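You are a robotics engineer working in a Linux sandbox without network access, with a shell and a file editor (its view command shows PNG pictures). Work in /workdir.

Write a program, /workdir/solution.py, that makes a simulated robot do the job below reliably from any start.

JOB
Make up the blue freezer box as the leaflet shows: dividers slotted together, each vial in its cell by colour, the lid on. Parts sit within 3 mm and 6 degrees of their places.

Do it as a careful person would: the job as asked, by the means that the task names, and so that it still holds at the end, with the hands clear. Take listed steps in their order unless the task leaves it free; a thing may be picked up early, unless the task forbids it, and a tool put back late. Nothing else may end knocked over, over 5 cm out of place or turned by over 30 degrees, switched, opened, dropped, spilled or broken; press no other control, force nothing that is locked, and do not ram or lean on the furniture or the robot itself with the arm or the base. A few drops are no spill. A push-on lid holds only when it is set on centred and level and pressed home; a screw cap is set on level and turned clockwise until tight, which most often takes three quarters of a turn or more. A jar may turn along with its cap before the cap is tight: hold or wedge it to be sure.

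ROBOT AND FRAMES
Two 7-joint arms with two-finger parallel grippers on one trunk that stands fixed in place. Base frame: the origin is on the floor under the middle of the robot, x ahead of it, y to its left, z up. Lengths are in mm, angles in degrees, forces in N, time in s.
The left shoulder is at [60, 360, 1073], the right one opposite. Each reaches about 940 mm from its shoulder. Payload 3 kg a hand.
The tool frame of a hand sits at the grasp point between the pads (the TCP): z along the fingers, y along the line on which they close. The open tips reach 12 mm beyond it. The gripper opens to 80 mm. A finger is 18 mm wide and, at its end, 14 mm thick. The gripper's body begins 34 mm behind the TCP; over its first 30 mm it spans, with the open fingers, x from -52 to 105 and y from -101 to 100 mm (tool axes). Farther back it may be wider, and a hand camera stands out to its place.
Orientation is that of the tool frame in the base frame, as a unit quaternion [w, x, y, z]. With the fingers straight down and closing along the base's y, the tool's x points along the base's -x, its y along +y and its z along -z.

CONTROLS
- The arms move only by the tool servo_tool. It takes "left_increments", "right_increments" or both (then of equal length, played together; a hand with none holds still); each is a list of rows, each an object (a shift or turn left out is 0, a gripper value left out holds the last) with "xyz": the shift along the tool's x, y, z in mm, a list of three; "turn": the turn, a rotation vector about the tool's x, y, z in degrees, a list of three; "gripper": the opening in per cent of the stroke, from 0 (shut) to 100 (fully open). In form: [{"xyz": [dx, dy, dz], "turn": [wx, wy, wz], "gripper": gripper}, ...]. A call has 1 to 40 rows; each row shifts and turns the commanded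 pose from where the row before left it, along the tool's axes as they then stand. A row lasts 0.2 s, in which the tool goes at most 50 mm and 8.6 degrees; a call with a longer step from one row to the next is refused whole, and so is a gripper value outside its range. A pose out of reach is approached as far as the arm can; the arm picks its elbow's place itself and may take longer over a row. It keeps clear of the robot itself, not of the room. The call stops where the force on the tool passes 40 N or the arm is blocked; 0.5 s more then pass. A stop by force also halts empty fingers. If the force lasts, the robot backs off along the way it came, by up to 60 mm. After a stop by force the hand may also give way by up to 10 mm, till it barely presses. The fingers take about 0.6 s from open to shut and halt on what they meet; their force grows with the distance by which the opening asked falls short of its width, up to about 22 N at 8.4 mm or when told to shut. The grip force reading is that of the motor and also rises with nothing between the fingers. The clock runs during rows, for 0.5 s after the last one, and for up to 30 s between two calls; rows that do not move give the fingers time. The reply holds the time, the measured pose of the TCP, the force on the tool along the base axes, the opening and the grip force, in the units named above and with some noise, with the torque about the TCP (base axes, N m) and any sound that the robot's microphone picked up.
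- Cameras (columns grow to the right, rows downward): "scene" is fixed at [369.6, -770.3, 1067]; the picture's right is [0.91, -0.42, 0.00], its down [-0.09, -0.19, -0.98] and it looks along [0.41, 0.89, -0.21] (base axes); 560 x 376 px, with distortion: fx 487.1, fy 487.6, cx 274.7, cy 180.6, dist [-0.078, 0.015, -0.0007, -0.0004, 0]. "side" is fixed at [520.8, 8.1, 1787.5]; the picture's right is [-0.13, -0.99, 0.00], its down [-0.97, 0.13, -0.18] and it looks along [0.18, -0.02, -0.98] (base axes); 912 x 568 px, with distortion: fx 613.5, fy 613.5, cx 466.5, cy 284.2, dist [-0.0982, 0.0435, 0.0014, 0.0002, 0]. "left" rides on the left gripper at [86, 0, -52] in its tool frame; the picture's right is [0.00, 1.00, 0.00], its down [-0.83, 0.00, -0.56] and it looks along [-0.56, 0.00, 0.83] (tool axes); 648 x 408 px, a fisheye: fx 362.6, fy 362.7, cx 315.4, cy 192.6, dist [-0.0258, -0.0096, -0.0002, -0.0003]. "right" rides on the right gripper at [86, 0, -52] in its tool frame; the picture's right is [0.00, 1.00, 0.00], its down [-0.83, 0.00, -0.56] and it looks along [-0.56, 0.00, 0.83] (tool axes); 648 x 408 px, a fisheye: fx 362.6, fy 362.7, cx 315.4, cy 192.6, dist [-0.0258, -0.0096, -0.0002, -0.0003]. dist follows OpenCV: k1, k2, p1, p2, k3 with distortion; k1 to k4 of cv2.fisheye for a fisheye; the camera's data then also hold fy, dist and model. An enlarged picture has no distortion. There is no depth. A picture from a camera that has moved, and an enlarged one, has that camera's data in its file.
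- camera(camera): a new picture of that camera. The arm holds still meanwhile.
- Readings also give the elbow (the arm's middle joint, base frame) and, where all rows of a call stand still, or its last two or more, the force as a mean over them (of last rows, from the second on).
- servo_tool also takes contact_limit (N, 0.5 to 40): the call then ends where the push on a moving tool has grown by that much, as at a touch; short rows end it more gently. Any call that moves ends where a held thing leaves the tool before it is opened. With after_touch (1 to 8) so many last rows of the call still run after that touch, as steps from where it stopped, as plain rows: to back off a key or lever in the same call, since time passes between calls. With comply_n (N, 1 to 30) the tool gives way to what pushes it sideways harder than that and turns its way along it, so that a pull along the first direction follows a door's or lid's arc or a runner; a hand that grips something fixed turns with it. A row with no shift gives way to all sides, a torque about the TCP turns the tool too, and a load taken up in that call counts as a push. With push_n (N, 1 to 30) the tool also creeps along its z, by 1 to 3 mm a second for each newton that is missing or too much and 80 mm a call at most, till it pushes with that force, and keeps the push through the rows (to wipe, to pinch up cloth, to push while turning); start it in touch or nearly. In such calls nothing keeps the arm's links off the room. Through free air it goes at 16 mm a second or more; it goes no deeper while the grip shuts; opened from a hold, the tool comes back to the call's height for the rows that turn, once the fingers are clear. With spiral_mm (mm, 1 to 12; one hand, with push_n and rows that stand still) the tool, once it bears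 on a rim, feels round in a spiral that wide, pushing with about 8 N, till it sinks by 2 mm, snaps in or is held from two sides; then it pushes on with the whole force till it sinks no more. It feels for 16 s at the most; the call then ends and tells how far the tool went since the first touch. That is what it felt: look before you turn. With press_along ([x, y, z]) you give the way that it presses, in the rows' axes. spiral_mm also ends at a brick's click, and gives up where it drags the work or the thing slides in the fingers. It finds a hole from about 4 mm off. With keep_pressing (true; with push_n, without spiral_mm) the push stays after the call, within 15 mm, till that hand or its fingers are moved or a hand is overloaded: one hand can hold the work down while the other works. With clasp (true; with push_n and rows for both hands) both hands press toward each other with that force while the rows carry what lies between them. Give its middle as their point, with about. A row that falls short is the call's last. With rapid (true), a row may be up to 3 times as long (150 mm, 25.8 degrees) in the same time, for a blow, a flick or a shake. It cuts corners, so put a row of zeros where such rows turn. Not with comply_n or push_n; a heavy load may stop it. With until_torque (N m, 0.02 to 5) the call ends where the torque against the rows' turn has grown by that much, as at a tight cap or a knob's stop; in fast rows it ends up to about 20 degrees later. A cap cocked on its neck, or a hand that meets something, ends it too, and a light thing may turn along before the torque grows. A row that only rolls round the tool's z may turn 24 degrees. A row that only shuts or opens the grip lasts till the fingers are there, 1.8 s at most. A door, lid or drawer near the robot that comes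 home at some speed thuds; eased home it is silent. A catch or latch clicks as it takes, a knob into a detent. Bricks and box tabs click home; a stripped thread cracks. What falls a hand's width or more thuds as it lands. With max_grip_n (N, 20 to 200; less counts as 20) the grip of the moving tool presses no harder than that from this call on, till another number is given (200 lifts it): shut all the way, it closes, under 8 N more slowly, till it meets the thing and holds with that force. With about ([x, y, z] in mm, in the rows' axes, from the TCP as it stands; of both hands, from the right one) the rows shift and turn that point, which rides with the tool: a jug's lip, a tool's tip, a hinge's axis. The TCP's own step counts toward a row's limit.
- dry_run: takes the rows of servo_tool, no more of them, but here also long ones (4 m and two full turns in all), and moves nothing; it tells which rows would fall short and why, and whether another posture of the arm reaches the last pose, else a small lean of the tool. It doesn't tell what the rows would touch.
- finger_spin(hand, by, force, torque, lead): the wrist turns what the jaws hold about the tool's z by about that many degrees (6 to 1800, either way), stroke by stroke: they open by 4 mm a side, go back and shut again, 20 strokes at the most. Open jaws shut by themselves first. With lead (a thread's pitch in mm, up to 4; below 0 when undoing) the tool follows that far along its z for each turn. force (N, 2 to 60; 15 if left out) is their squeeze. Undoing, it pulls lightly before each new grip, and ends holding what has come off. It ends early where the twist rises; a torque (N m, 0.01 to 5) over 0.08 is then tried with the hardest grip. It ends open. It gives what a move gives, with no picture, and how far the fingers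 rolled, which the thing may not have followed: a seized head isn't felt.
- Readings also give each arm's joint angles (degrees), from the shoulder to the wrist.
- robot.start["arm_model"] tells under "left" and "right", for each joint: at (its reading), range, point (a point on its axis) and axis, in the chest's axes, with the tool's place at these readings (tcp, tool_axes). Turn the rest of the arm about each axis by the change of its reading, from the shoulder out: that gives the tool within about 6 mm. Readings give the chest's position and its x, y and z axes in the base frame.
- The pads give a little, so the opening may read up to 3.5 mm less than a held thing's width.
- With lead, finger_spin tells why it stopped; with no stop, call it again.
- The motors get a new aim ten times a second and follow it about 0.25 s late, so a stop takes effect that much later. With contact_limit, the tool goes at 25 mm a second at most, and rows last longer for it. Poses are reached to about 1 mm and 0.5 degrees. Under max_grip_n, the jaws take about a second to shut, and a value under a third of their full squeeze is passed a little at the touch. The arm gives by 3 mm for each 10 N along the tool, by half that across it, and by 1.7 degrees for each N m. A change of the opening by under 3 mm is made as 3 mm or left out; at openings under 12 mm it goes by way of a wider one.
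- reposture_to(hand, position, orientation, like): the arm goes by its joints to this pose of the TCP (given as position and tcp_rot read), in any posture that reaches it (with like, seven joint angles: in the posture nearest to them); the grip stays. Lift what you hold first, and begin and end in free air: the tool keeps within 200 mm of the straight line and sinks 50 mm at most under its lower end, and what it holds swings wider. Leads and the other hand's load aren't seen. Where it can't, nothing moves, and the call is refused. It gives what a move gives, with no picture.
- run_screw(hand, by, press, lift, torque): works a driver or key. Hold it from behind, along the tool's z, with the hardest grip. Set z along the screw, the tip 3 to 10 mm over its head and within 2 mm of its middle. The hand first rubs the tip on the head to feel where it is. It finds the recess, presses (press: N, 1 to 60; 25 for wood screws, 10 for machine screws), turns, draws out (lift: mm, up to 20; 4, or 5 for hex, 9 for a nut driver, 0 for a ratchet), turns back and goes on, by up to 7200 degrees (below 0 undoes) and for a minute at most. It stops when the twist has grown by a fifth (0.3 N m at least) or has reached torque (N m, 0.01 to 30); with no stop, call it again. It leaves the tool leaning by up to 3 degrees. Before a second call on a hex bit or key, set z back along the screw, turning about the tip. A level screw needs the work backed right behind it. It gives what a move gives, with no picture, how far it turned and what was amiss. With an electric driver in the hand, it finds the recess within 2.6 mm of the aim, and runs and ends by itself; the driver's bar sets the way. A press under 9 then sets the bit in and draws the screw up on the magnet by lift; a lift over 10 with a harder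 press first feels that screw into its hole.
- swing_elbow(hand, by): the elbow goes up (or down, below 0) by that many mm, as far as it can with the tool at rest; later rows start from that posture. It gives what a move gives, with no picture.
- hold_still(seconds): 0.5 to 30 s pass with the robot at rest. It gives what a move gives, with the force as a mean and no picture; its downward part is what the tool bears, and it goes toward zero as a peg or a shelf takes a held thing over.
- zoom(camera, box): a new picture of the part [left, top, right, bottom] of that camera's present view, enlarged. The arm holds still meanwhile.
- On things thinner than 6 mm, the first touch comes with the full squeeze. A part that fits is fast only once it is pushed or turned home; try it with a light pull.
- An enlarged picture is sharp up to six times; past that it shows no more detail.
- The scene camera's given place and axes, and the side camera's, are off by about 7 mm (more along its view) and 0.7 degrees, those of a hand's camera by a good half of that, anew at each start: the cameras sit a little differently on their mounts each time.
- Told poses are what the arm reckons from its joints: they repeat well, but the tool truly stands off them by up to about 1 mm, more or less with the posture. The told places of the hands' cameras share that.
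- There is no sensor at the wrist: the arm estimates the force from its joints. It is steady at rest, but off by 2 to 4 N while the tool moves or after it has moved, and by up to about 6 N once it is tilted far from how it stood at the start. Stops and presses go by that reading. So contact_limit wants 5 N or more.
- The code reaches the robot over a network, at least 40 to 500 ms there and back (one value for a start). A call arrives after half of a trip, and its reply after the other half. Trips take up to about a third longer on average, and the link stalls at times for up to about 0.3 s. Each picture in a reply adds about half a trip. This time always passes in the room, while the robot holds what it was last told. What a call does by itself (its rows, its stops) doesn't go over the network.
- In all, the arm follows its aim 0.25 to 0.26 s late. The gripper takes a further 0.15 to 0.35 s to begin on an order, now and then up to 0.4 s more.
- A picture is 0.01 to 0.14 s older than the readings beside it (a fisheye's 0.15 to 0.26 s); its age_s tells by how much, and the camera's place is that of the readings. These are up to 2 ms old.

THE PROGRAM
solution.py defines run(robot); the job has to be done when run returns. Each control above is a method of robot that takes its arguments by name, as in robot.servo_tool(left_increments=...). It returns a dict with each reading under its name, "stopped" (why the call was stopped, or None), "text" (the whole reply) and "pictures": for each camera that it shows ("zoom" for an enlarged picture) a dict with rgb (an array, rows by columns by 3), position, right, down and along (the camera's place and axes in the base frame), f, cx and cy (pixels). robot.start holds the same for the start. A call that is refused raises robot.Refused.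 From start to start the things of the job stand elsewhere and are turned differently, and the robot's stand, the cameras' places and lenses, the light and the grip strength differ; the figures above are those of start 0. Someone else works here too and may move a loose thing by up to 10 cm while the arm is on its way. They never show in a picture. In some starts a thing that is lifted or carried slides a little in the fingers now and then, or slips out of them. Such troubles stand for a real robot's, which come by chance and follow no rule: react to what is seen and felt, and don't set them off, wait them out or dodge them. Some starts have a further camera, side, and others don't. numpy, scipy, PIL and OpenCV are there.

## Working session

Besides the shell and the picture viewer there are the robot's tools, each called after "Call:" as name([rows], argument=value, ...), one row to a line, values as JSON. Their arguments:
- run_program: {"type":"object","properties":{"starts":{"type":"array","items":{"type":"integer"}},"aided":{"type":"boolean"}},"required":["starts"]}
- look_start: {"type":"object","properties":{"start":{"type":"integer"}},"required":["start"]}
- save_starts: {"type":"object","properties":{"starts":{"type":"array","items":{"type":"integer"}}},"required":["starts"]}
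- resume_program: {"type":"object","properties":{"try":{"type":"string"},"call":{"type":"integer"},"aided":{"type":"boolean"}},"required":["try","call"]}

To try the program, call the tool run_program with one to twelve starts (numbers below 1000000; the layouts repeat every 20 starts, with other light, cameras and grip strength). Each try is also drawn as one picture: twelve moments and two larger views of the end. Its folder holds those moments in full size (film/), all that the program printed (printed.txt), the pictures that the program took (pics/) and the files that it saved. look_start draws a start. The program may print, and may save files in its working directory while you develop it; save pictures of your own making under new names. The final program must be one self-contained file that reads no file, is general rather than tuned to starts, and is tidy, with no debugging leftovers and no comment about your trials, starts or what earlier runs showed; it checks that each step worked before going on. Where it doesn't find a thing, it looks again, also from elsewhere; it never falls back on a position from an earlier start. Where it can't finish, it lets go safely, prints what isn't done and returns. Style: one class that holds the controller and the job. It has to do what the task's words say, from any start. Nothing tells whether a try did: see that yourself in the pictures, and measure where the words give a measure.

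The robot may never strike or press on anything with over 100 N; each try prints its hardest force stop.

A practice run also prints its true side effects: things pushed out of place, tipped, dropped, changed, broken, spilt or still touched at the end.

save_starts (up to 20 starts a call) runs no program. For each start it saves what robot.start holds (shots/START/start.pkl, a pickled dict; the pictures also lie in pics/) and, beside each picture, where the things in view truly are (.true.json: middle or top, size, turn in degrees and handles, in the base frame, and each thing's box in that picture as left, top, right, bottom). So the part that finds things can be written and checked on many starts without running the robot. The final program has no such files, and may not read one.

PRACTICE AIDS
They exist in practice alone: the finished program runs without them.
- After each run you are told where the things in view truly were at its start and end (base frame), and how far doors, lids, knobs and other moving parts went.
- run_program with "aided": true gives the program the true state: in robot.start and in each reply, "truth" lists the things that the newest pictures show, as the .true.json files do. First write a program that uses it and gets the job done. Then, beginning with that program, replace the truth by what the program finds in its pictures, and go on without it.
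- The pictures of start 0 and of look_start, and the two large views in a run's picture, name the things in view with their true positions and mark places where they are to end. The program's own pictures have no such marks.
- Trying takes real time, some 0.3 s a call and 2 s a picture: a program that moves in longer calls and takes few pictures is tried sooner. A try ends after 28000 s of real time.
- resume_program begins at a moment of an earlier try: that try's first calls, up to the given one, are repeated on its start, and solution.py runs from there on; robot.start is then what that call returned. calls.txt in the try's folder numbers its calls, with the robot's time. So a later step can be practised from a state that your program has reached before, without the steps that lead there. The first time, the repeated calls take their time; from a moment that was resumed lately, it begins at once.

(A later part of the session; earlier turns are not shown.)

```bash
cd /workdir && ls && ls runs | tail -20 && wc -l src/* && cat build.sh && cat src/a_core.py
```

```text
build.sh
dev
pics
runs
shots
solution.py
src
start0
002_start0
003_start16
004_start16
005_start16
006_start16
007_start1
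008_start1
009_start1
010_start1
011_start1
  721 src/a_core.py
  595 src/b_job.py
   63 src/z_dev.py
 1379 total
#!/bin/bash
cd /workdir
if [ "$1" = final ]; then cat src/a_core.py src/b_job.py > solution.py; else cat src/a_core.py src/b_job.py src/z_dev.py $1 > solution.py; fi
python3 -c "import ast;ast.parse(open('/workdir/solution.py').read())"; wc -l solution.py
"""Make up the blue freezer box: long dividers, short dividers, vials, lid.

Every part has a small edge model that is fitted to the pictures of the hand
cameras. Over the box, the carrying hand and the free hand both look at the
part and the box, so each part is aimed by where it truly hangs in the fingers.
Lengths are in mm, angles in degrees; a pose is a 4 x 4 matrix in the base frame.
"""
import itertools
import math
from types import SimpleNamespace

import cv2
import numpy as np
from numpy.linalg import inv, norm
from scipy.optimize import least_squares
from scipy.spatial.transform import Rotation

HANDS = ("left", "right")
OTHER = {"left": "right", "right": "left"}


# ---------------------------------------------------------------- frames

def frame(position=(0, 0, 0), turn=(0, 0, 0)):
    pose = np.eye(4)
    pose[:3, :3] = cv2.Rodrigues(np.radians(np.asarray(turn, float)))[0]
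    pose[:3, 3] = position
    return pose


def spin(angle):
    return frame(turn=(0, 0, angle))


def raised(pose, height):
    return frame((0, 0, height)) @ pose


def moved(pose, points):
    return np.asarray(points, float) @ pose[:3, :3].T + pose[:3, 3]


def turn_of(pose):
    return Rotation.from_matrix(pose[:3, :3]).as_rotvec(degrees=True)


def yaw_of(pose):
    return math.degrees(math.atan2(pose[1, 0], pose[0, 0]))


def lean_of(pose):
    return math.degrees(math.acos(np.clip(pose[2, 2], -1, 1)))


def level(pose):
    return frame(pose[:3, 3], (0, 0, yaw_of(pose)))


def along(axis, position):
    """A pose whose z is the axis and whose y is level."""
    lean = math.degrees(math.atan2(math.hypot(axis[0], axis[1]), axis[2]))
    heading = math.degrees(math.atan2(axis[1], axis[0]))
    return frame(position, (0, 0, heading)) @ frame(turn=(0, lean, 0))


# ---------------------------------------------------------------- the kit
# A thing's x is its length, its z is up and its origin lies in its underside
# (the box's on its inner floor).

PITCH = 22.5
BOX_FLOOR = 22.0
BOX_SHOULDER = 16.0
BOX_RIM = 30.0
BOARD_TOP = 10.0
DIVIDER_HEIGHT = 40.0
DIVIDER_THICKNESS = 2.5
VIAL_HEIGHT = 62.0
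VIAL_RADIUS = 8.0
CAP_HEIGHT = 14.0
CAP_RADIUS = 8.65
LID_HEIGHT = 52.0
HANDLE_TOP = 66.0

# The leaflet's view from above, as cells to the right of and beyond the middle one.
PATTERN = {(0, 0): "green", (-1, 1): "red", (1, 1): "purple", (-2, 0): "yellow",
           (2, 0): "yellow", (-1, -1): "purple", (1, -1): "red"}
HOLDERS = (("long divider", 0, 32), ("long divider", 0, 70),
           ("short divider", 45, -50), ("short divider", -45, -50),
           ("short divider", 45, -10), ("short divider", -45, -10))
HUES = {"red": (0, 14), "yellow": (49, 14), "green": (140, 22),
        "purple": (277, 24), "blue": (220, 17)}


def pieces(lines, longest=9.0):
    """Cuts lines into short pieces, as an array n x 2 x 3."""
    out = []
    for start, end in np.asarray(lines, float):
        marks = np.linspace(start, end, 1 + math.ceil(norm(end - start) / longest))
        out += zip(marks[:-1], marks[1:])
    return np.array(out).reshape(-1, 2, 3)


def outline(half_x, half_y, z, x=0, y=0, corner=3):
    a, b = half_x - corner, half_y - corner
    return ([[(x - a, y + s * half_y, z), (x + a, y + s * half_y, z)] for s in (-1, 1)]
            + [[(x + s * half_x, y - b, z), (x + s * half_x, y + b, z)] for s in (-1, 1)])


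def uprights(half_x, half_y, low, high):
    return [[(x, y, low), (x, y, high)] for x in (-half_x, half_x) for y in (-half_y, half_y)]


def cuboid(half_x, half_y, low, high, x=0, y=0):
    return [(x - half_x, y - half_y, low), (x + half_x, y + half_y, high)]


def shape(lines, solids, middle, rough=(), clear=(), longest=9.0):
    """Rough lines serve the search only; clear solids hide nothing."""
    every = np.array(list(solids) + list(clear), float)
    return SimpleNamespace(
        edges=pieces(lines, longest), rough=pieces(rough), middle=np.array([0, 0, middle], float),
        opaque=np.array(solids, float), solids=every,
        corners=np.array(list(itertools.product(*zip(every[:, 0].min(0), every[:, 1].max(0))))))


def divider_shape(half, slots, slots_up):
    def z(height):
        return height if slots_up else DIVIDER_HEIGHT - height

    thick = DIVIDER_THICKNESS / 2
    ends = [-half] + [s + side for s in slots for side in (-1.65, 1.65)] + [half]
    flat = [((-half + 2, z(0)), (half - 2, z(0)))]
    solids = [cuboid(half, thick, *sorted((z(0), z(19.5))))]
    for left, right in zip(ends[::2], ends[1::2]):
        flat.append(((left + 2, z(40)), (right - 2, z(40))))
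        flat += [((x, z(2 if abs(x) == half else 21)), (x, z(36.5))) for x in (left, right)]
        solids.append(cuboid((right - left) / 2, thick, *sorted((z(19.5), z(40))),
                             (left + right) / 2))
    lines = [[(x, y, height) for x, height in line] for line in flat for y in (-thick, thick)]
    return shape(lines, solids, 30)


def kit_shapes():
    walls = ([cuboid(58.25, 1.1, 0, BOX_RIM, 0, y) for y in (-34.65, 34.65)]
             + [cuboid(1.1, 35.75, 0, BOX_RIM, x, 0) for x in (-57.15, 57.15)])
    holders = [(60 if kind == "long divider" else 37.5, 6, x, y) for kind, x, y in HOLDERS]
    return {
        "box": shape(
            outline(58.25, 35.75, BOX_RIM) + outline(56.05, 33.55, BOX_RIM)
            + outline(55.25, 32.75, BOX_RIM - 0.8) + outline(61.5, 39, BOX_SHOULDER - 0.2),
            walls + [cuboid(61.5, 39, 0, BOX_SHOULDER - 0.2), cuboid(75.75, 55.6, -BOX_FLOOR, 6)],
            BOX_RIM, rough=outline(75.75, 55.6, 6) + outline(62, 39.5, 6)),
        "long divider": divider_shape(54.7, PITCH * np.arange(-1.5, 2), True),
        "short divider": divider_shape(32.2, PITCH * np.arange(-0.5, 1), False),
        "vial": shape([], [cuboid(7.5, 7.5, 0, VIAL_HEIGHT)], VIAL_HEIGHT - CAP_HEIGHT / 2),
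        "lid": shape(
            outline(61.5, 39, LID_HEIGHT) + outline(61.5, 39, 0) + uprights(61.5, 39, 3, 49)
            + 2 * (outline(21.6, 5.6, HANDLE_TOP - 0.4, corner=1.5)
                   + outline(21.6, 5.6, LID_HEIGHT + 0.4, corner=1.5)
                   + uprights(21.6, 5.6, LID_HEIGHT + 2, HANDLE_TOP - 2)),
            [cuboid(21.6, 5.6, LID_HEIGHT, HANDLE_TOP - 0.4)], 59,
            clear=[cuboid(61.5, 39, 0, LID_HEIGHT)]),
        "divider board": shape(
            outline(95, 90, BOARD_TOP)
            + [line for a, b, x, y in holders for line in outline(a, b, 22, x, y)],
            [cuboid(95, 90, 0, BOARD_TOP)] + [cuboid(a, b, 0, 22, x, y) for a, b, x, y in holders],
            BOARD_TOP, longest=15),
        "vial board": shape(
            outline(85, 100, BOARD_TOP) + outline(76, 33, 30, 0, -47),
            [cuboid(85, 100, 0, BOARD_TOP), cuboid(76, 33, 0, 30, 0, -47)], BOARD_TOP, longest=15),
        "leaflet": shape(outline(210, 148.5, 0), [cuboid(210, 148.5, -10, 0)], 0, longest=25),
    }


SHAPES = kit_shapes()


def thing(kind, pose, colour=None):
    return SimpleNamespace(kind=kind, pose=pose, colour=colour, shape=SHAPES[kind])


def without(items, *apart):
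    return [item for item in items if all(item is not other for other in apart)]


def middle_of(item):
    return moved(item.pose, item.shape.middle)


def vial_edges(eye):
    """The outline of a vial as it shows from a point in its own frame."""
    heading, away = math.atan2(eye[1], eye[0]), math.hypot(eye[0], eye[1])
    neck = VIAL_HEIGHT - CAP_HEIGHT

    def point(radius, angle, z):
        return radius * math.cos(heading + angle), radius * math.sin(heading + angle), z

    lines = []
    for radius, low, high in ((VIAL_RADIUS, 1.5, neck), (CAP_RADIUS, neck, VIAL_HEIGHT)):
        side = math.acos(min(1.0, radius / away))
        top = high - 1
        if high == neck and eye[2] > neck:
            top -= 3.5 * (eye[2] - neck) / away
        if top > low + 3:
            lines += [[point(radius, s * side, low + 1), point(radius, s * side, top)]
                      for s in (-1, 1)]
    for radius, z, whole in ((VIAL_RADIUS, 0, eye[2] < 0), (CAP_RADIUS, neck, False),
                             (CAP_RADIUS, VIAL_HEIGHT, eye[2] > VIAL_HEIGHT)):
        if z == 0 and away < 0.25 * eye[2]:
            continue
        angles = np.radians(np.arange(-180, 181, 30) if whole else np.arange(-75, 76, 30))
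        lines += [[point(1.02 * radius, a, z), point(1.02 * radius, b, z)]
                  for a, b in zip(angles[:-1], angles[1:])]
    return pieces(lines, 7.0)


# ---------------------------------------------------------------- the hand
# In the tool frame.

FINGERS_DOWN = frame(turn=(0, 180, 0))
PAD_CORNERS = [(-9, 0, 9), (-6, 0, 12), (6, 0, 12), (9, 0, 9)]
CAMERA = frame((86, 0, -52), (0, -34.2, 0)) @ spin(90)


def finger_solids(opening):
    parts = ((9, 0, 14, -5.5, 9), (6, 0, 14, 9, 12), (9.5, 8, 18, -9, -5.5),
             (10, 10, 21.5, -15, -9), (11, 10, 25.5, -36, -15))
    return [cuboid(x, (outer - inner) / 2, low, high, 0, s * (opening + inner + outer) / 2)
            for x, inner, outer, low, high in parts for s in (-1, 1)]


PALM_SOLIDS = [cuboid(17, 101, -40, -34), cuboid(23, 101, -128, -40), cuboid(44, 44, -210, -105),
               cuboid(12, 17, -84, -46, -42), cuboid(5, 16, -85, -49, 93),
               cuboid(12, 16, -78, -58, 93), cuboid(19, 16, -73, -65, 92),
               cuboid(25, 6, -100, -72, 50)]
HAND_BALLS = np.array([(0, y, z, 36) for y in (-75, -25, 25, 75) for z in (-60, -103)]
                      + [(0, y, -12, 24) for y in (-42, -14, 14, 42)]
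                      + [(85, 0, -68, 30), (-35, 0, -65, 30), (45, 0, -88, 22), (0, 0, -150, 50)])
LINK_RADIUS = 62.0


def surface_points(solids, spacing):
    points = []
    for low, high in np.asarray(solids, float):
        axes = [np.linspace(a, b, 1 + math.ceil((b - a) / spacing)) for a, b in zip(low, high)]
        grid = np.stack(np.meshgrid(*axes), -1).reshape(-1, 3)
        points.append(grid[((grid == low) | (grid == high)).any(1)])
    return np.vstack(points)


PALM_POINTS = surface_points(PALM_SOLIDS, 11.0)
SHUT_FINGER_POINTS = surface_points(finger_solids(0.01), 4.0)


def finger_points(opening):
    return SHUT_FINGER_POINTS + np.sign(SHUT_FINGER_POINTS) * (0, opening / 2, 0)


def distances(points, item):
    """How far each point lies outside of the thing; below zero inside."""
    local = moved(inv(item.pose), points)
    if item.kind == "vial":
        over = np.stack([np.hypot(local[:, 0], local[:, 1]) - CAP_RADIUS,
                         np.abs(local[:, 2] - VIAL_HEIGHT / 2) - VIAL_HEIGHT / 2], -1)[:, None]
    else:
        solids = item.shape.solids
        over = np.maximum(solids[:, 0] - local[:, None], local[:, None] - solids[:, 1])
    return (norm(np.maximum(over, 0), axis=-1) + np.minimum(over.max(-1), 0)).min(1)


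def clearance(points, things, bench, radii=0.0, enough=15.0):
    """The least distance from balls at the points to the things and the bench, up to enough."""
    radii = np.broadcast_to(radii, len(points))
    least, reach = min(enough, (points[:, 2] - radii).min() - bench), enough + radii.max()
    for item in things:
        corners = moved(item.pose, item.shape.corners)
        near = ((points > corners.min(0) - reach) & (points < corners.max(0) + reach)).all(1)
        if near.any():
            least = min(least, (distances(points[near], item) - radii[near]).min())
    return least


def grasps_of(kind):
    """Ways to hold a part: the tool's pose in the part's frame, the width held and a cost."""
    out = []
    for tilt in range(-90, 91, 15):
        tool = frame(turn=(0, tilt, 0)) @ FINGERS_DOWN
        tips = -moved(tool, PAD_CORNERS)[:, 2].min()
        if kind == "vial":
            holds = [(raised(tool, SHAPES[kind].middle[2]) @ frame((0, 0, -depth)),
                      2 * CAP_RADIUS, cost) for depth, cost in ((4.5, 0), (8, 0.5))]
        elif abs(tilt) > 60:
            holds = []
        elif kind == "lid":
            holds = [(spin(turn) @ raised(tool, LID_HEIGHT + 1.5 + tips), width, cost)
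                     for turn, width, cost in ((0, 12, 0), (90, 44, 1))]
        else:
            tabs = range(-2, 3) if kind == "long divider" else range(-1, 2)
            holds = [(frame((PITCH * tab, 0, DIVIDER_HEIGHT - 12 + tips)) @ tool,
                      DIVIDER_THICKNESS, 1.5 * abs(tab)) for tab in tabs]
        out += [SimpleNamespace(pose=pose, width=width, cost=cost + abs(tilt) / 15)
                for pose, width, cost in holds
                if distances(moved(pose, PALM_POINTS), thing(kind, np.eye(4))).min() > 4]
    return sorted(out, key=lambda grasp: grasp.cost)


GRASPS = {kind: grasps_of(kind) for kind in ("long divider", "short divider", "vial", "lid")}


# ---------------------------------------------------------------- pictures

def make_view(picture):
    told = np.eye(4)
    u, _, vt = np.linalg.svd(np.array([picture["right"], picture["down"], picture["along"]]).T)
    told[:3, :3], told[:3, 3] = u @ vt, picture["position"]
    rgb = np.ascontiguousarray(picture["rgb"][..., :3])
    return SimpleNamespace(
        rgb=rgb, told=told, pose=told, hands=[],
        tones=cv2.GaussianBlur(np.sqrt(rgb.astype(np.float32) + 8), (0, 0), 0.7),
        focal=np.array([picture["f"], picture.get("fy", picture["f"])]),
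        centre=np.array([picture["cx"], picture["cy"]]), size=np.array(rgb.shape[1::-1]),
        fisheye=picture["dist"] if picture.get("model") == "fisheye" else None)


def remount(view, mount):
    """Corrects a hand's view for how its camera truly sits."""
    view.pose = view.camera @ mount @ inv(view.camera) @ view.told


def fisheye_gain(view, angle):
    return 1 + sum(k * angle ** (2 * n + 2) for n, k in enumerate(view.fisheye))


def project(view, points):
    local = (np.asarray(points, float) - view.pose[:3, 3]) @ view.pose[:3, :3]
    if view.fisheye is None:
        scale = 1 / np.maximum(local[..., 2], 1.0)
    else:
        off = np.hypot(local[..., 0], local[..., 1]) + 1e-9
        angle = np.minimum(np.arctan2(off, local[..., 2]), 1.5)
        scale = angle * fisheye_gain(view, angle) / off
    return view.centre + view.focal * local[..., :2] * scale[..., None]


def rays(view, pixels):
    flat = (np.asarray(pixels, float) - view.centre) / view.focal
    off = norm(flat, axis=-1, keepdims=True) + 1e-9
    angle = np.arctan(off)
    if view.fisheye is not None:
        for _ in range(8):
            angle = off / fisheye_gain(view, angle)
    return np.concatenate([flat / off * np.sin(angle), np.cos(angle)], -1) @ view.pose[:3, :3].T
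< truncated lines 381-432 >
..., None]).mean(1)
    slope = norm(tones[:, 2:] - tones[:, :-2], axis=-1)
    before, at, after = slope[:, :-2], slope[:, 1:-1], slope[:, 2:]
    strength = np.where((at > before) & (at >= after), at ** 2 / (at ** 2 + 0.3 ** 2), 0)
    strength *= 0.7 + 0.3 * np.minimum(at / 2, 1)
    exact = offsets[2:-2] + 0.25 * (before - after) / np.minimum(before - 2 * at + after, -1e-6)
    return SimpleNamespace(normal=normal, offsets=offsets[2:-2], exact=exact, strength=strength)


def nudged(item, step):
    middle = item.shape.middle
    return item.pose @ frame(middle + step[:3], step[3:]) @ frame(-middle)


def slopes(view, item, edges):
    """Pixels that each piece moves for a unit step of the thing, as an array n x 2 x 6."""
    points = edges.mean(1)
    here = project(view, moved(item.pose, points))
    return np.stack([project(view, moved(nudged(item, step), points)) - here
                     for step in 0.1 * np.eye(6)], -1) / 0.1


def search(views, item, others, spread):
    """Shifts the thing, within the spread, to where most of its edges meet image edges."""
    scans = []
    for view in views:
        edges = visible_edges(view, item, others, rough=True)
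        if len(edges):
            gain = slopes(view, item, edges) * spread
            reach = min(90.0, 3 + 1.2 * np.percentile(norm(gain, axis=(1, 2)), 80))
            found = scan(view, moved(item.pose, edges), reach)
            scans.append((np.einsum("ni,nik->nk", found.normal, gain), found.strength))
    if not scans:
        return
    swing = np.maximum(np.sqrt((np.vstack([gain for gain, _ in scans]) ** 2).mean(0)), 0.5)
    random = np.random.default_rng(0)
    steps = np.vstack([np.zeros(6), random.normal(0, 0.5, (12000, 6))])
    for blur, keep in ((max(2.0, swing.max() / 8), 60), (max(1.5, swing.max() / 16), 25),
                       (1.3, 10), (0.9, 5), (0.9, 1)):
        score = -0.01 * (steps ** 2).sum(1)
        count = sum(len(gain) for gain, _ in scans)
        for gain, strength in scans:
            wide, width = strength.copy(), strength.shape[1]
            for k in range(1, min(width, int(5 * blur))):
                fade = math.exp(-0.5 * (0.5 * k / blur) ** 2)
                wide[:, k:] = np.maximum(wide[:, k:], fade * strength[:, :-k])
                wide[:, :-k] = np.maximum(wide[:, :-k], fade * strength[:, k:])
            wide[:, [0, -1]] = 0
            index = np.clip(np.rint(2 * steps @ gain.T).astype(int) + width // 2, 0, width - 1)
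            score += wide[np.arange(len(gain)), index].sum(1) / count
        best = steps[np.argsort(-score)[:keep]]
        jitter = random.normal(0, 1, (4000 // keep, keep, 6)) * np.minimum(0.7 * blur / swing, 0.4)
        steps = np.vstack([best, (best + jitter * random.random((4000 // keep, keep, 1)))
                           .reshape(-1, 6)])
    item.pose = nudged(item, best[0] * spread)


def match(view, item, others, reach):
    """The image edge that lies nearest to each visible piece."""
    edges = visible_edges(view, item, others)
    if not len(edges):
        return None
    found = scan(view, moved(item.pose, edges), reach)
    pick = (found.strength * np.exp(-2 * (found.offsets / reach) ** 2)).argmax(1)
    rows = np.arange(len(edges))
    offset = found.exact[rows, pick].clip(-reach, reach)
    pixels = project(view, moved(item.pose, edges.mean(1))) + found.normal * offset[:, None]
    return SimpleNamespace(view=view, edges=edges, normal=found.normal, offset=offset,
                           pixels=pixels, strength=found.strength[rows, pick])


def fit(views, item, things, spread):
    """Fits the thing's pose to the views and tells the share of its edges that show there.

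    The spread is how far it may be off along and about its own axes.
    """
    spread = np.asarray(spread, float)
    others = without(things, item)
    start = item.pose
    search(views, item, others, spread)
    search(views, item, others, np.minimum(spread, 0.5 + spread / 4))
    for reach in (3, 2, 2, 2):
        matches = [m for m in (match(view, item, others, reach) for view in views) if m]
        if not matches:
            return 0.0
        gain = np.vstack([np.einsum("ni,nik->nk", m.normal, slopes(m.view, item, m.edges))
                          for m in matches])
        offset = np.concatenate([m.offset for m in matches])
        strength = np.concatenate([m.strength for m in matches])
        gone = inv(start) @ item.pose
        gone = np.r_[moved(gone, item.shape.middle) - item.shape.middle, turn_of(gone)]
        step, hold = np.zeros(6), (2 / spread) ** 2
        for _ in range(4):
            weight = strength / (1 + ((offset - gain @ step) / 0.7) ** 2)
            step = np.linalg.solve(gain.T * weight @ gain + np.diag(hold),
                                   gain.T @ (weight * offset) - hold * gone)
        item.pose = nudged(item, step)
    agree = np.minimum(2 * strength, 1) * np.exp(-0.5 * (offset - gain @ step) ** 2)
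    return agree.sum() / max(len(agree), 12)


def solve_mount(matches, box):
    """The box's pose and the camera's seat on the hand that explain all matches best."""
    def poses(guess):
        return level(box) @ frame(guess[:3], (0, 0, guess[3])), frame(guess[4:7], guess[7:])

    def errors(guess):
        pose, mount = poses(guess)
        out = [guess[4:] / (2, 2, 2, 0.5, 0.5, 0.5)]
        for m in matches:
            remount(m.view, mount)
            miss = ((project(m.view, moved(pose, m.edges.mean(1))) - m.pixels) * m.normal).sum(1)
            out.append(0.25 * m.strength * miss)
        return np.concatenate(out)

    return poses(least_squares(errors, np.zeros(10), loss="soft_l1", f_scale=0.5).x)


def colour_mask(rgb, colour):
    hue, saturation, value = cv2.split(cv2.cvtColor(
        cv2.GaussianBlur(rgb, (0, 0), 0.8).astype(np.float32) / 255, cv2.COLOR_RGB2HSV))
    middle, width = HUES[colour]
    strong = (saturation > 0.66) & (value > 0.12)
    if colour != "blue":
        strong |= saturation * value > 0.38
    return strong & (np.abs((hue - middle + 180) % 360 - 180) < width)


def blobs(view, colour):
    """Patches of a colour, each with its outline, its ray and its solid angle."""
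    mask = cv2.morphologyEx(colour_mask(view.rgb, colour).astype(np.uint8), cv2.MORPH_OPEN,
                            np.ones((3, 3), np.uint8))
    out = []
    for contour in cv2.findContours(mask, cv2.RETR_EXTERNAL, cv2.CHAIN_APPROX_NONE)[0]:
        moments = cv2.moments(cv2.convexHull(contour))
        if moments["m00"] >= 12:
            centre = np.array([moments["m10"], moments["m01"]]) / moments["m00"]
            ray, right, below = rays(view, centre + np.array([(0, 0), (1, 0), (0, 1)]))
            area = (moments["m00"] + len(contour) / 2) * norm(np.cross(right - ray, below - ray))
            out.append(SimpleNamespace(view=view, contour=contour[:, 0], ray=ray, area=area))
    return out


def spots(views, colour, areas, miss):
    """Places where patches of a colour and of a size in square mm agree between views."""
    patches = [patch for view in views for patch in blobs(view, colour)]

    def crossing(group):
        across = [np.eye(3) - np.outer(p.ray, p.ray) for p in group]
        return np.linalg.solve(sum(across) + 1e-9 * np.eye(3),
                               sum(a @ p.view.pose[:3, 3] for a, p in zip(across, group)))

    def error(patch, point):
        way = point - patch.view.pose[:3, 3]
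        sized = way @ patch.ray > 0 and areas[0] < patch.area * (way @ way) < areas[1]
        return norm(np.cross(way, patch.ray)) if sized else np.inf

    found = []
    for pair in itertools.combinations(patches, 2):
        if pair[0].view is pair[1].view or pair[0].ray @ pair[1].ray > 0.99:
            continue
        point = crossing(pair)
        if max(error(patch, point) for patch in pair) < miss:
            nearest = [min((p for p in patches if p.view is view), default=None,
                           key=lambda p: error(p, point)) for view in views]
            group = [p for p in nearest if p and error(p, point) < 1.5 * miss]
            point = crossing(group)
            found.append(SimpleNamespace(point=point, patches=group, rank=sum(
                max(0.0, 1 - error(p, point) / (3 * miss)) for p in group)))
    return sorted(found, key=lambda spot: -spot.rank)


def distinct(found):
    """Drops the spots that rest on patches which better spots have used."""
    used, out = set(), []
    for spot in found:
        if sum(id(patch) not in used for patch in spot.patches) >= 2:
            used.update(map(id, spot.patches))
            out.append(spot)
    return out


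def long_way(spot):
    """The heading of the longer side of a spot's outline seen from above."""
    sides = []
    for patch in spot.patches:
        flat = on_plane(patch.view, patch.contour, spot.point[2])[:, :2].astype(np.float32)
        _, (width, height), angle = cv2.minAreaRect(flat)
        sides.append(np.exp(2j * math.radians(angle if width > height else angle + 90)))
    return math.degrees(np.angle(sum(sides))) / 2


def warmth(rgb):
    return (rgb[..., 0] - rgb[..., 2]) / (rgb[..., 0] + rgb[..., 2] + 40) / 0.08


def brightness(rgb):
    return np.log(rgb.min(-1) + 10) / 0.3


def face_guesses(views, half, feature, start, reach, count):
    """Poses of a rectangle that has more of the feature than its margin all round.

    They lie within the reach of the start, as shifts in x and y and a turn about the vertical.
    """
    rim = pieces(outline(*half, 0), max(half) / 3).mean(1)
    outward = np.sign(rim) * (np.abs(rim) > np.r_[half, 1] - 1e-6)
    bands = np.stack([rim + outward * side * min(half) * share
                      for side in (-1, 1) for share in (0.05, 0.16)]) @ start[:3, :3].T
    maps = [feature(cv2.GaussianBlur(view.rgb.astype(np.float32), (0, 0), 1.2)) for view in views]

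    def score(trials):
        flat = (bands[..., 0] + 1j * bands[..., 1]) * np.exp(
            1j * np.radians(trials[:, 2]))[:, None, None] + (trials @ (1, 1j, 0))[:, None, None]
        points = np.stack(np.broadcast_arrays(flat.real, flat.imag, bands[..., 2]), -1)
        total = 0
        for view, values in zip(views, maps):
            pixels = project(view, points + start[:3, 3])
            column, row = np.moveaxis(np.rint(pixels).clip(0, view.size - 1).astype(int), -1, 0)
            value = values[row, column]
            total += ((value[:, :2] - value[:, 2:]).clip(-1, 1).mean(1)
                      * inside(view, pixels).all(1)).mean(1)
        return total

    random = np.random.default_rng(0)
    trials, step = random.uniform(-1, 1, (16000, 3)) * reach, np.array([0.1, 0.1, 6]) * (*half, 1)
    for keep in (200, 100, 100):
        scores = np.concatenate([score(part) for part in np.array_split(trials, 8)])
        trials = best = trials[np.argsort(-scores)[:keep]]
        trials = np.vstack([best] + [best + random.normal(0, step, best.shape) for _ in range(12)])
        step = step / 2
    guesses = []
    for trial in best:
        if all(norm((trial - other) / (0.3 * min(half), 0.3 * min(half), 20)) > 1
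               for other in guesses):
            guesses.append(trial)
    return [frame(start[:3, 3] + (x, y, 0), (0, 0, turn)) @ frame(turn=turn_of(start))
            for x, y, turn in guesses[:count]]


# ---------------------------------------------------------------- the arm

def make_arm(model, chest):
    axes = np.array(model["axis"], float)
    tool = np.eye(4)
    u, _, vt = np.linalg.svd(np.array(model["tool_axes"]).T)
    tool[:3, :3], tool[:3, 3] = u @ vt, model["tcp"]
    return SimpleNamespace(
        at=np.array(model["at"]), limits=np.array(model["range"]), chest=chest, tool=tool,
        points=np.array(model["point"], float), axes=axes / norm(axes, axis=1, keepdims=True))


def forward(arm, joints):
    """The tool's pose and each joint's point and axis."""
    pose, points, axes = arm.chest, [], []
    for point, axis, angle in zip(arm.points, arm.axes, joints - arm.at):
        points.append(moved(pose, point))
        axes.append(pose[:3, :3] @ axis)
        link = frame(turn=axis * angle)
        link[:3, 3] = point - link[:3, :3] @ point
        pose = pose @ link
    return pose @ arm.tool, np.array(points), np.array(axes)


def stretch(arm, tool):
    """About how far the wrist is from the shoulder at this pose of the tool."""
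    way = moved(arm.chest, arm.points[0]) - (tool[:3, 3] - 207 * tool[:3, 2])
    lengthwise = way @ tool[:3, 2]
    return math.hypot(lengthwise, norm(way - lengthwise * tool[:3, 2]) - 88)


def inverse(arm, tool):
    """Joint angles with the elbow up and room to each limit, or None."""
    way = tool[:3, 3] - moved(arm.chest, arm.points[0])
    heading = math.degrees(math.atan2(way[1], way[0])) * arm.axes[0, 2]
    rest = np.array([heading, 20, 0, 110, 0, 50, 0.0])
    pull = np.array([0.3, 0.05, 1, 0.05, 0.3, 0.05, 0]) ** 2
    low, high = arm.limits[:, 0] + 8, arm.limits[:, 1] - 8
    low[3] = 36
    joints = rest.copy()
    pose, _, axes = forward(arm, joints)
    joints[6] = math.degrees(math.atan2(np.cross(pose[:3, 1], tool[:3, 1]) @ axes[6],
                                        pose[:3, 1] @ tool[:3, 1]))
    for count in range(45):
        pose, points, axes = forward(arm, joints)
        error = np.r_[(tool[:3, 3] - pose[:3, 3]) / 300,
                      cv2.Rodrigues(tool[:3, :3] @ pose[:3, :3].T)[0].ravel()]
        if count > 14 and norm(error) < 5e-4:
            middle = arm.limits[6].mean()
            joints[6] = (joints[6] - middle + 180) % 360 - 180 + middle
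            return joints if low[6] < joints[6] < high[6] else None
        gain = np.vstack([np.cross(axes, pose[:3, 3] - points).T / 300, axes.T])
        weight = pull * (0.02 if count < 14 else 0)
        step = np.linalg.solve(gain.T @ gain + np.diag(weight + 5e-4),
                               gain.T @ error + weight * np.radians(rest - joints))
        joints += np.degrees(step) * min(1, 0.4 / (np.abs(step).max() + 1e-9))
        joints[:6] = joints[:6].clip(low[:6], high[:6])
    return None


def arm_balls(arm, joints):
    """The centres and radii of balls that wrap the arm and the hand."""
    tool, points, _ = forward(arm, joints)
    links = np.vstack([np.linspace(points[0], points[3], 4), np.linspace(points[3], points[4], 7),
                       np.linspace(points[4], points[6], 3)])
    return (np.vstack([links, moved(tool, HAND_BALLS[:, :3])]),
            np.r_[np.full(len(links), LINK_RADIUS), HAND_BALLS[:, 3]])


def gap_between(one, other):
    return (norm(one[0][:, None] - other[0], axis=-1) - one[1][:, None] - other[1]).min()


def aiming(target, distance, heading, slant):
    """The tool pose whose camera looks at the target, slant degrees off straight down."""
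    tool = spin(heading) @ frame(turn=(0, 34.2 - slant, 0)) @ FINGERS_DOWN
    camera = tool @ CAMERA
    return frame(target - distance * camera[:3, 2] - camera[:3, 3]) @ tool
```

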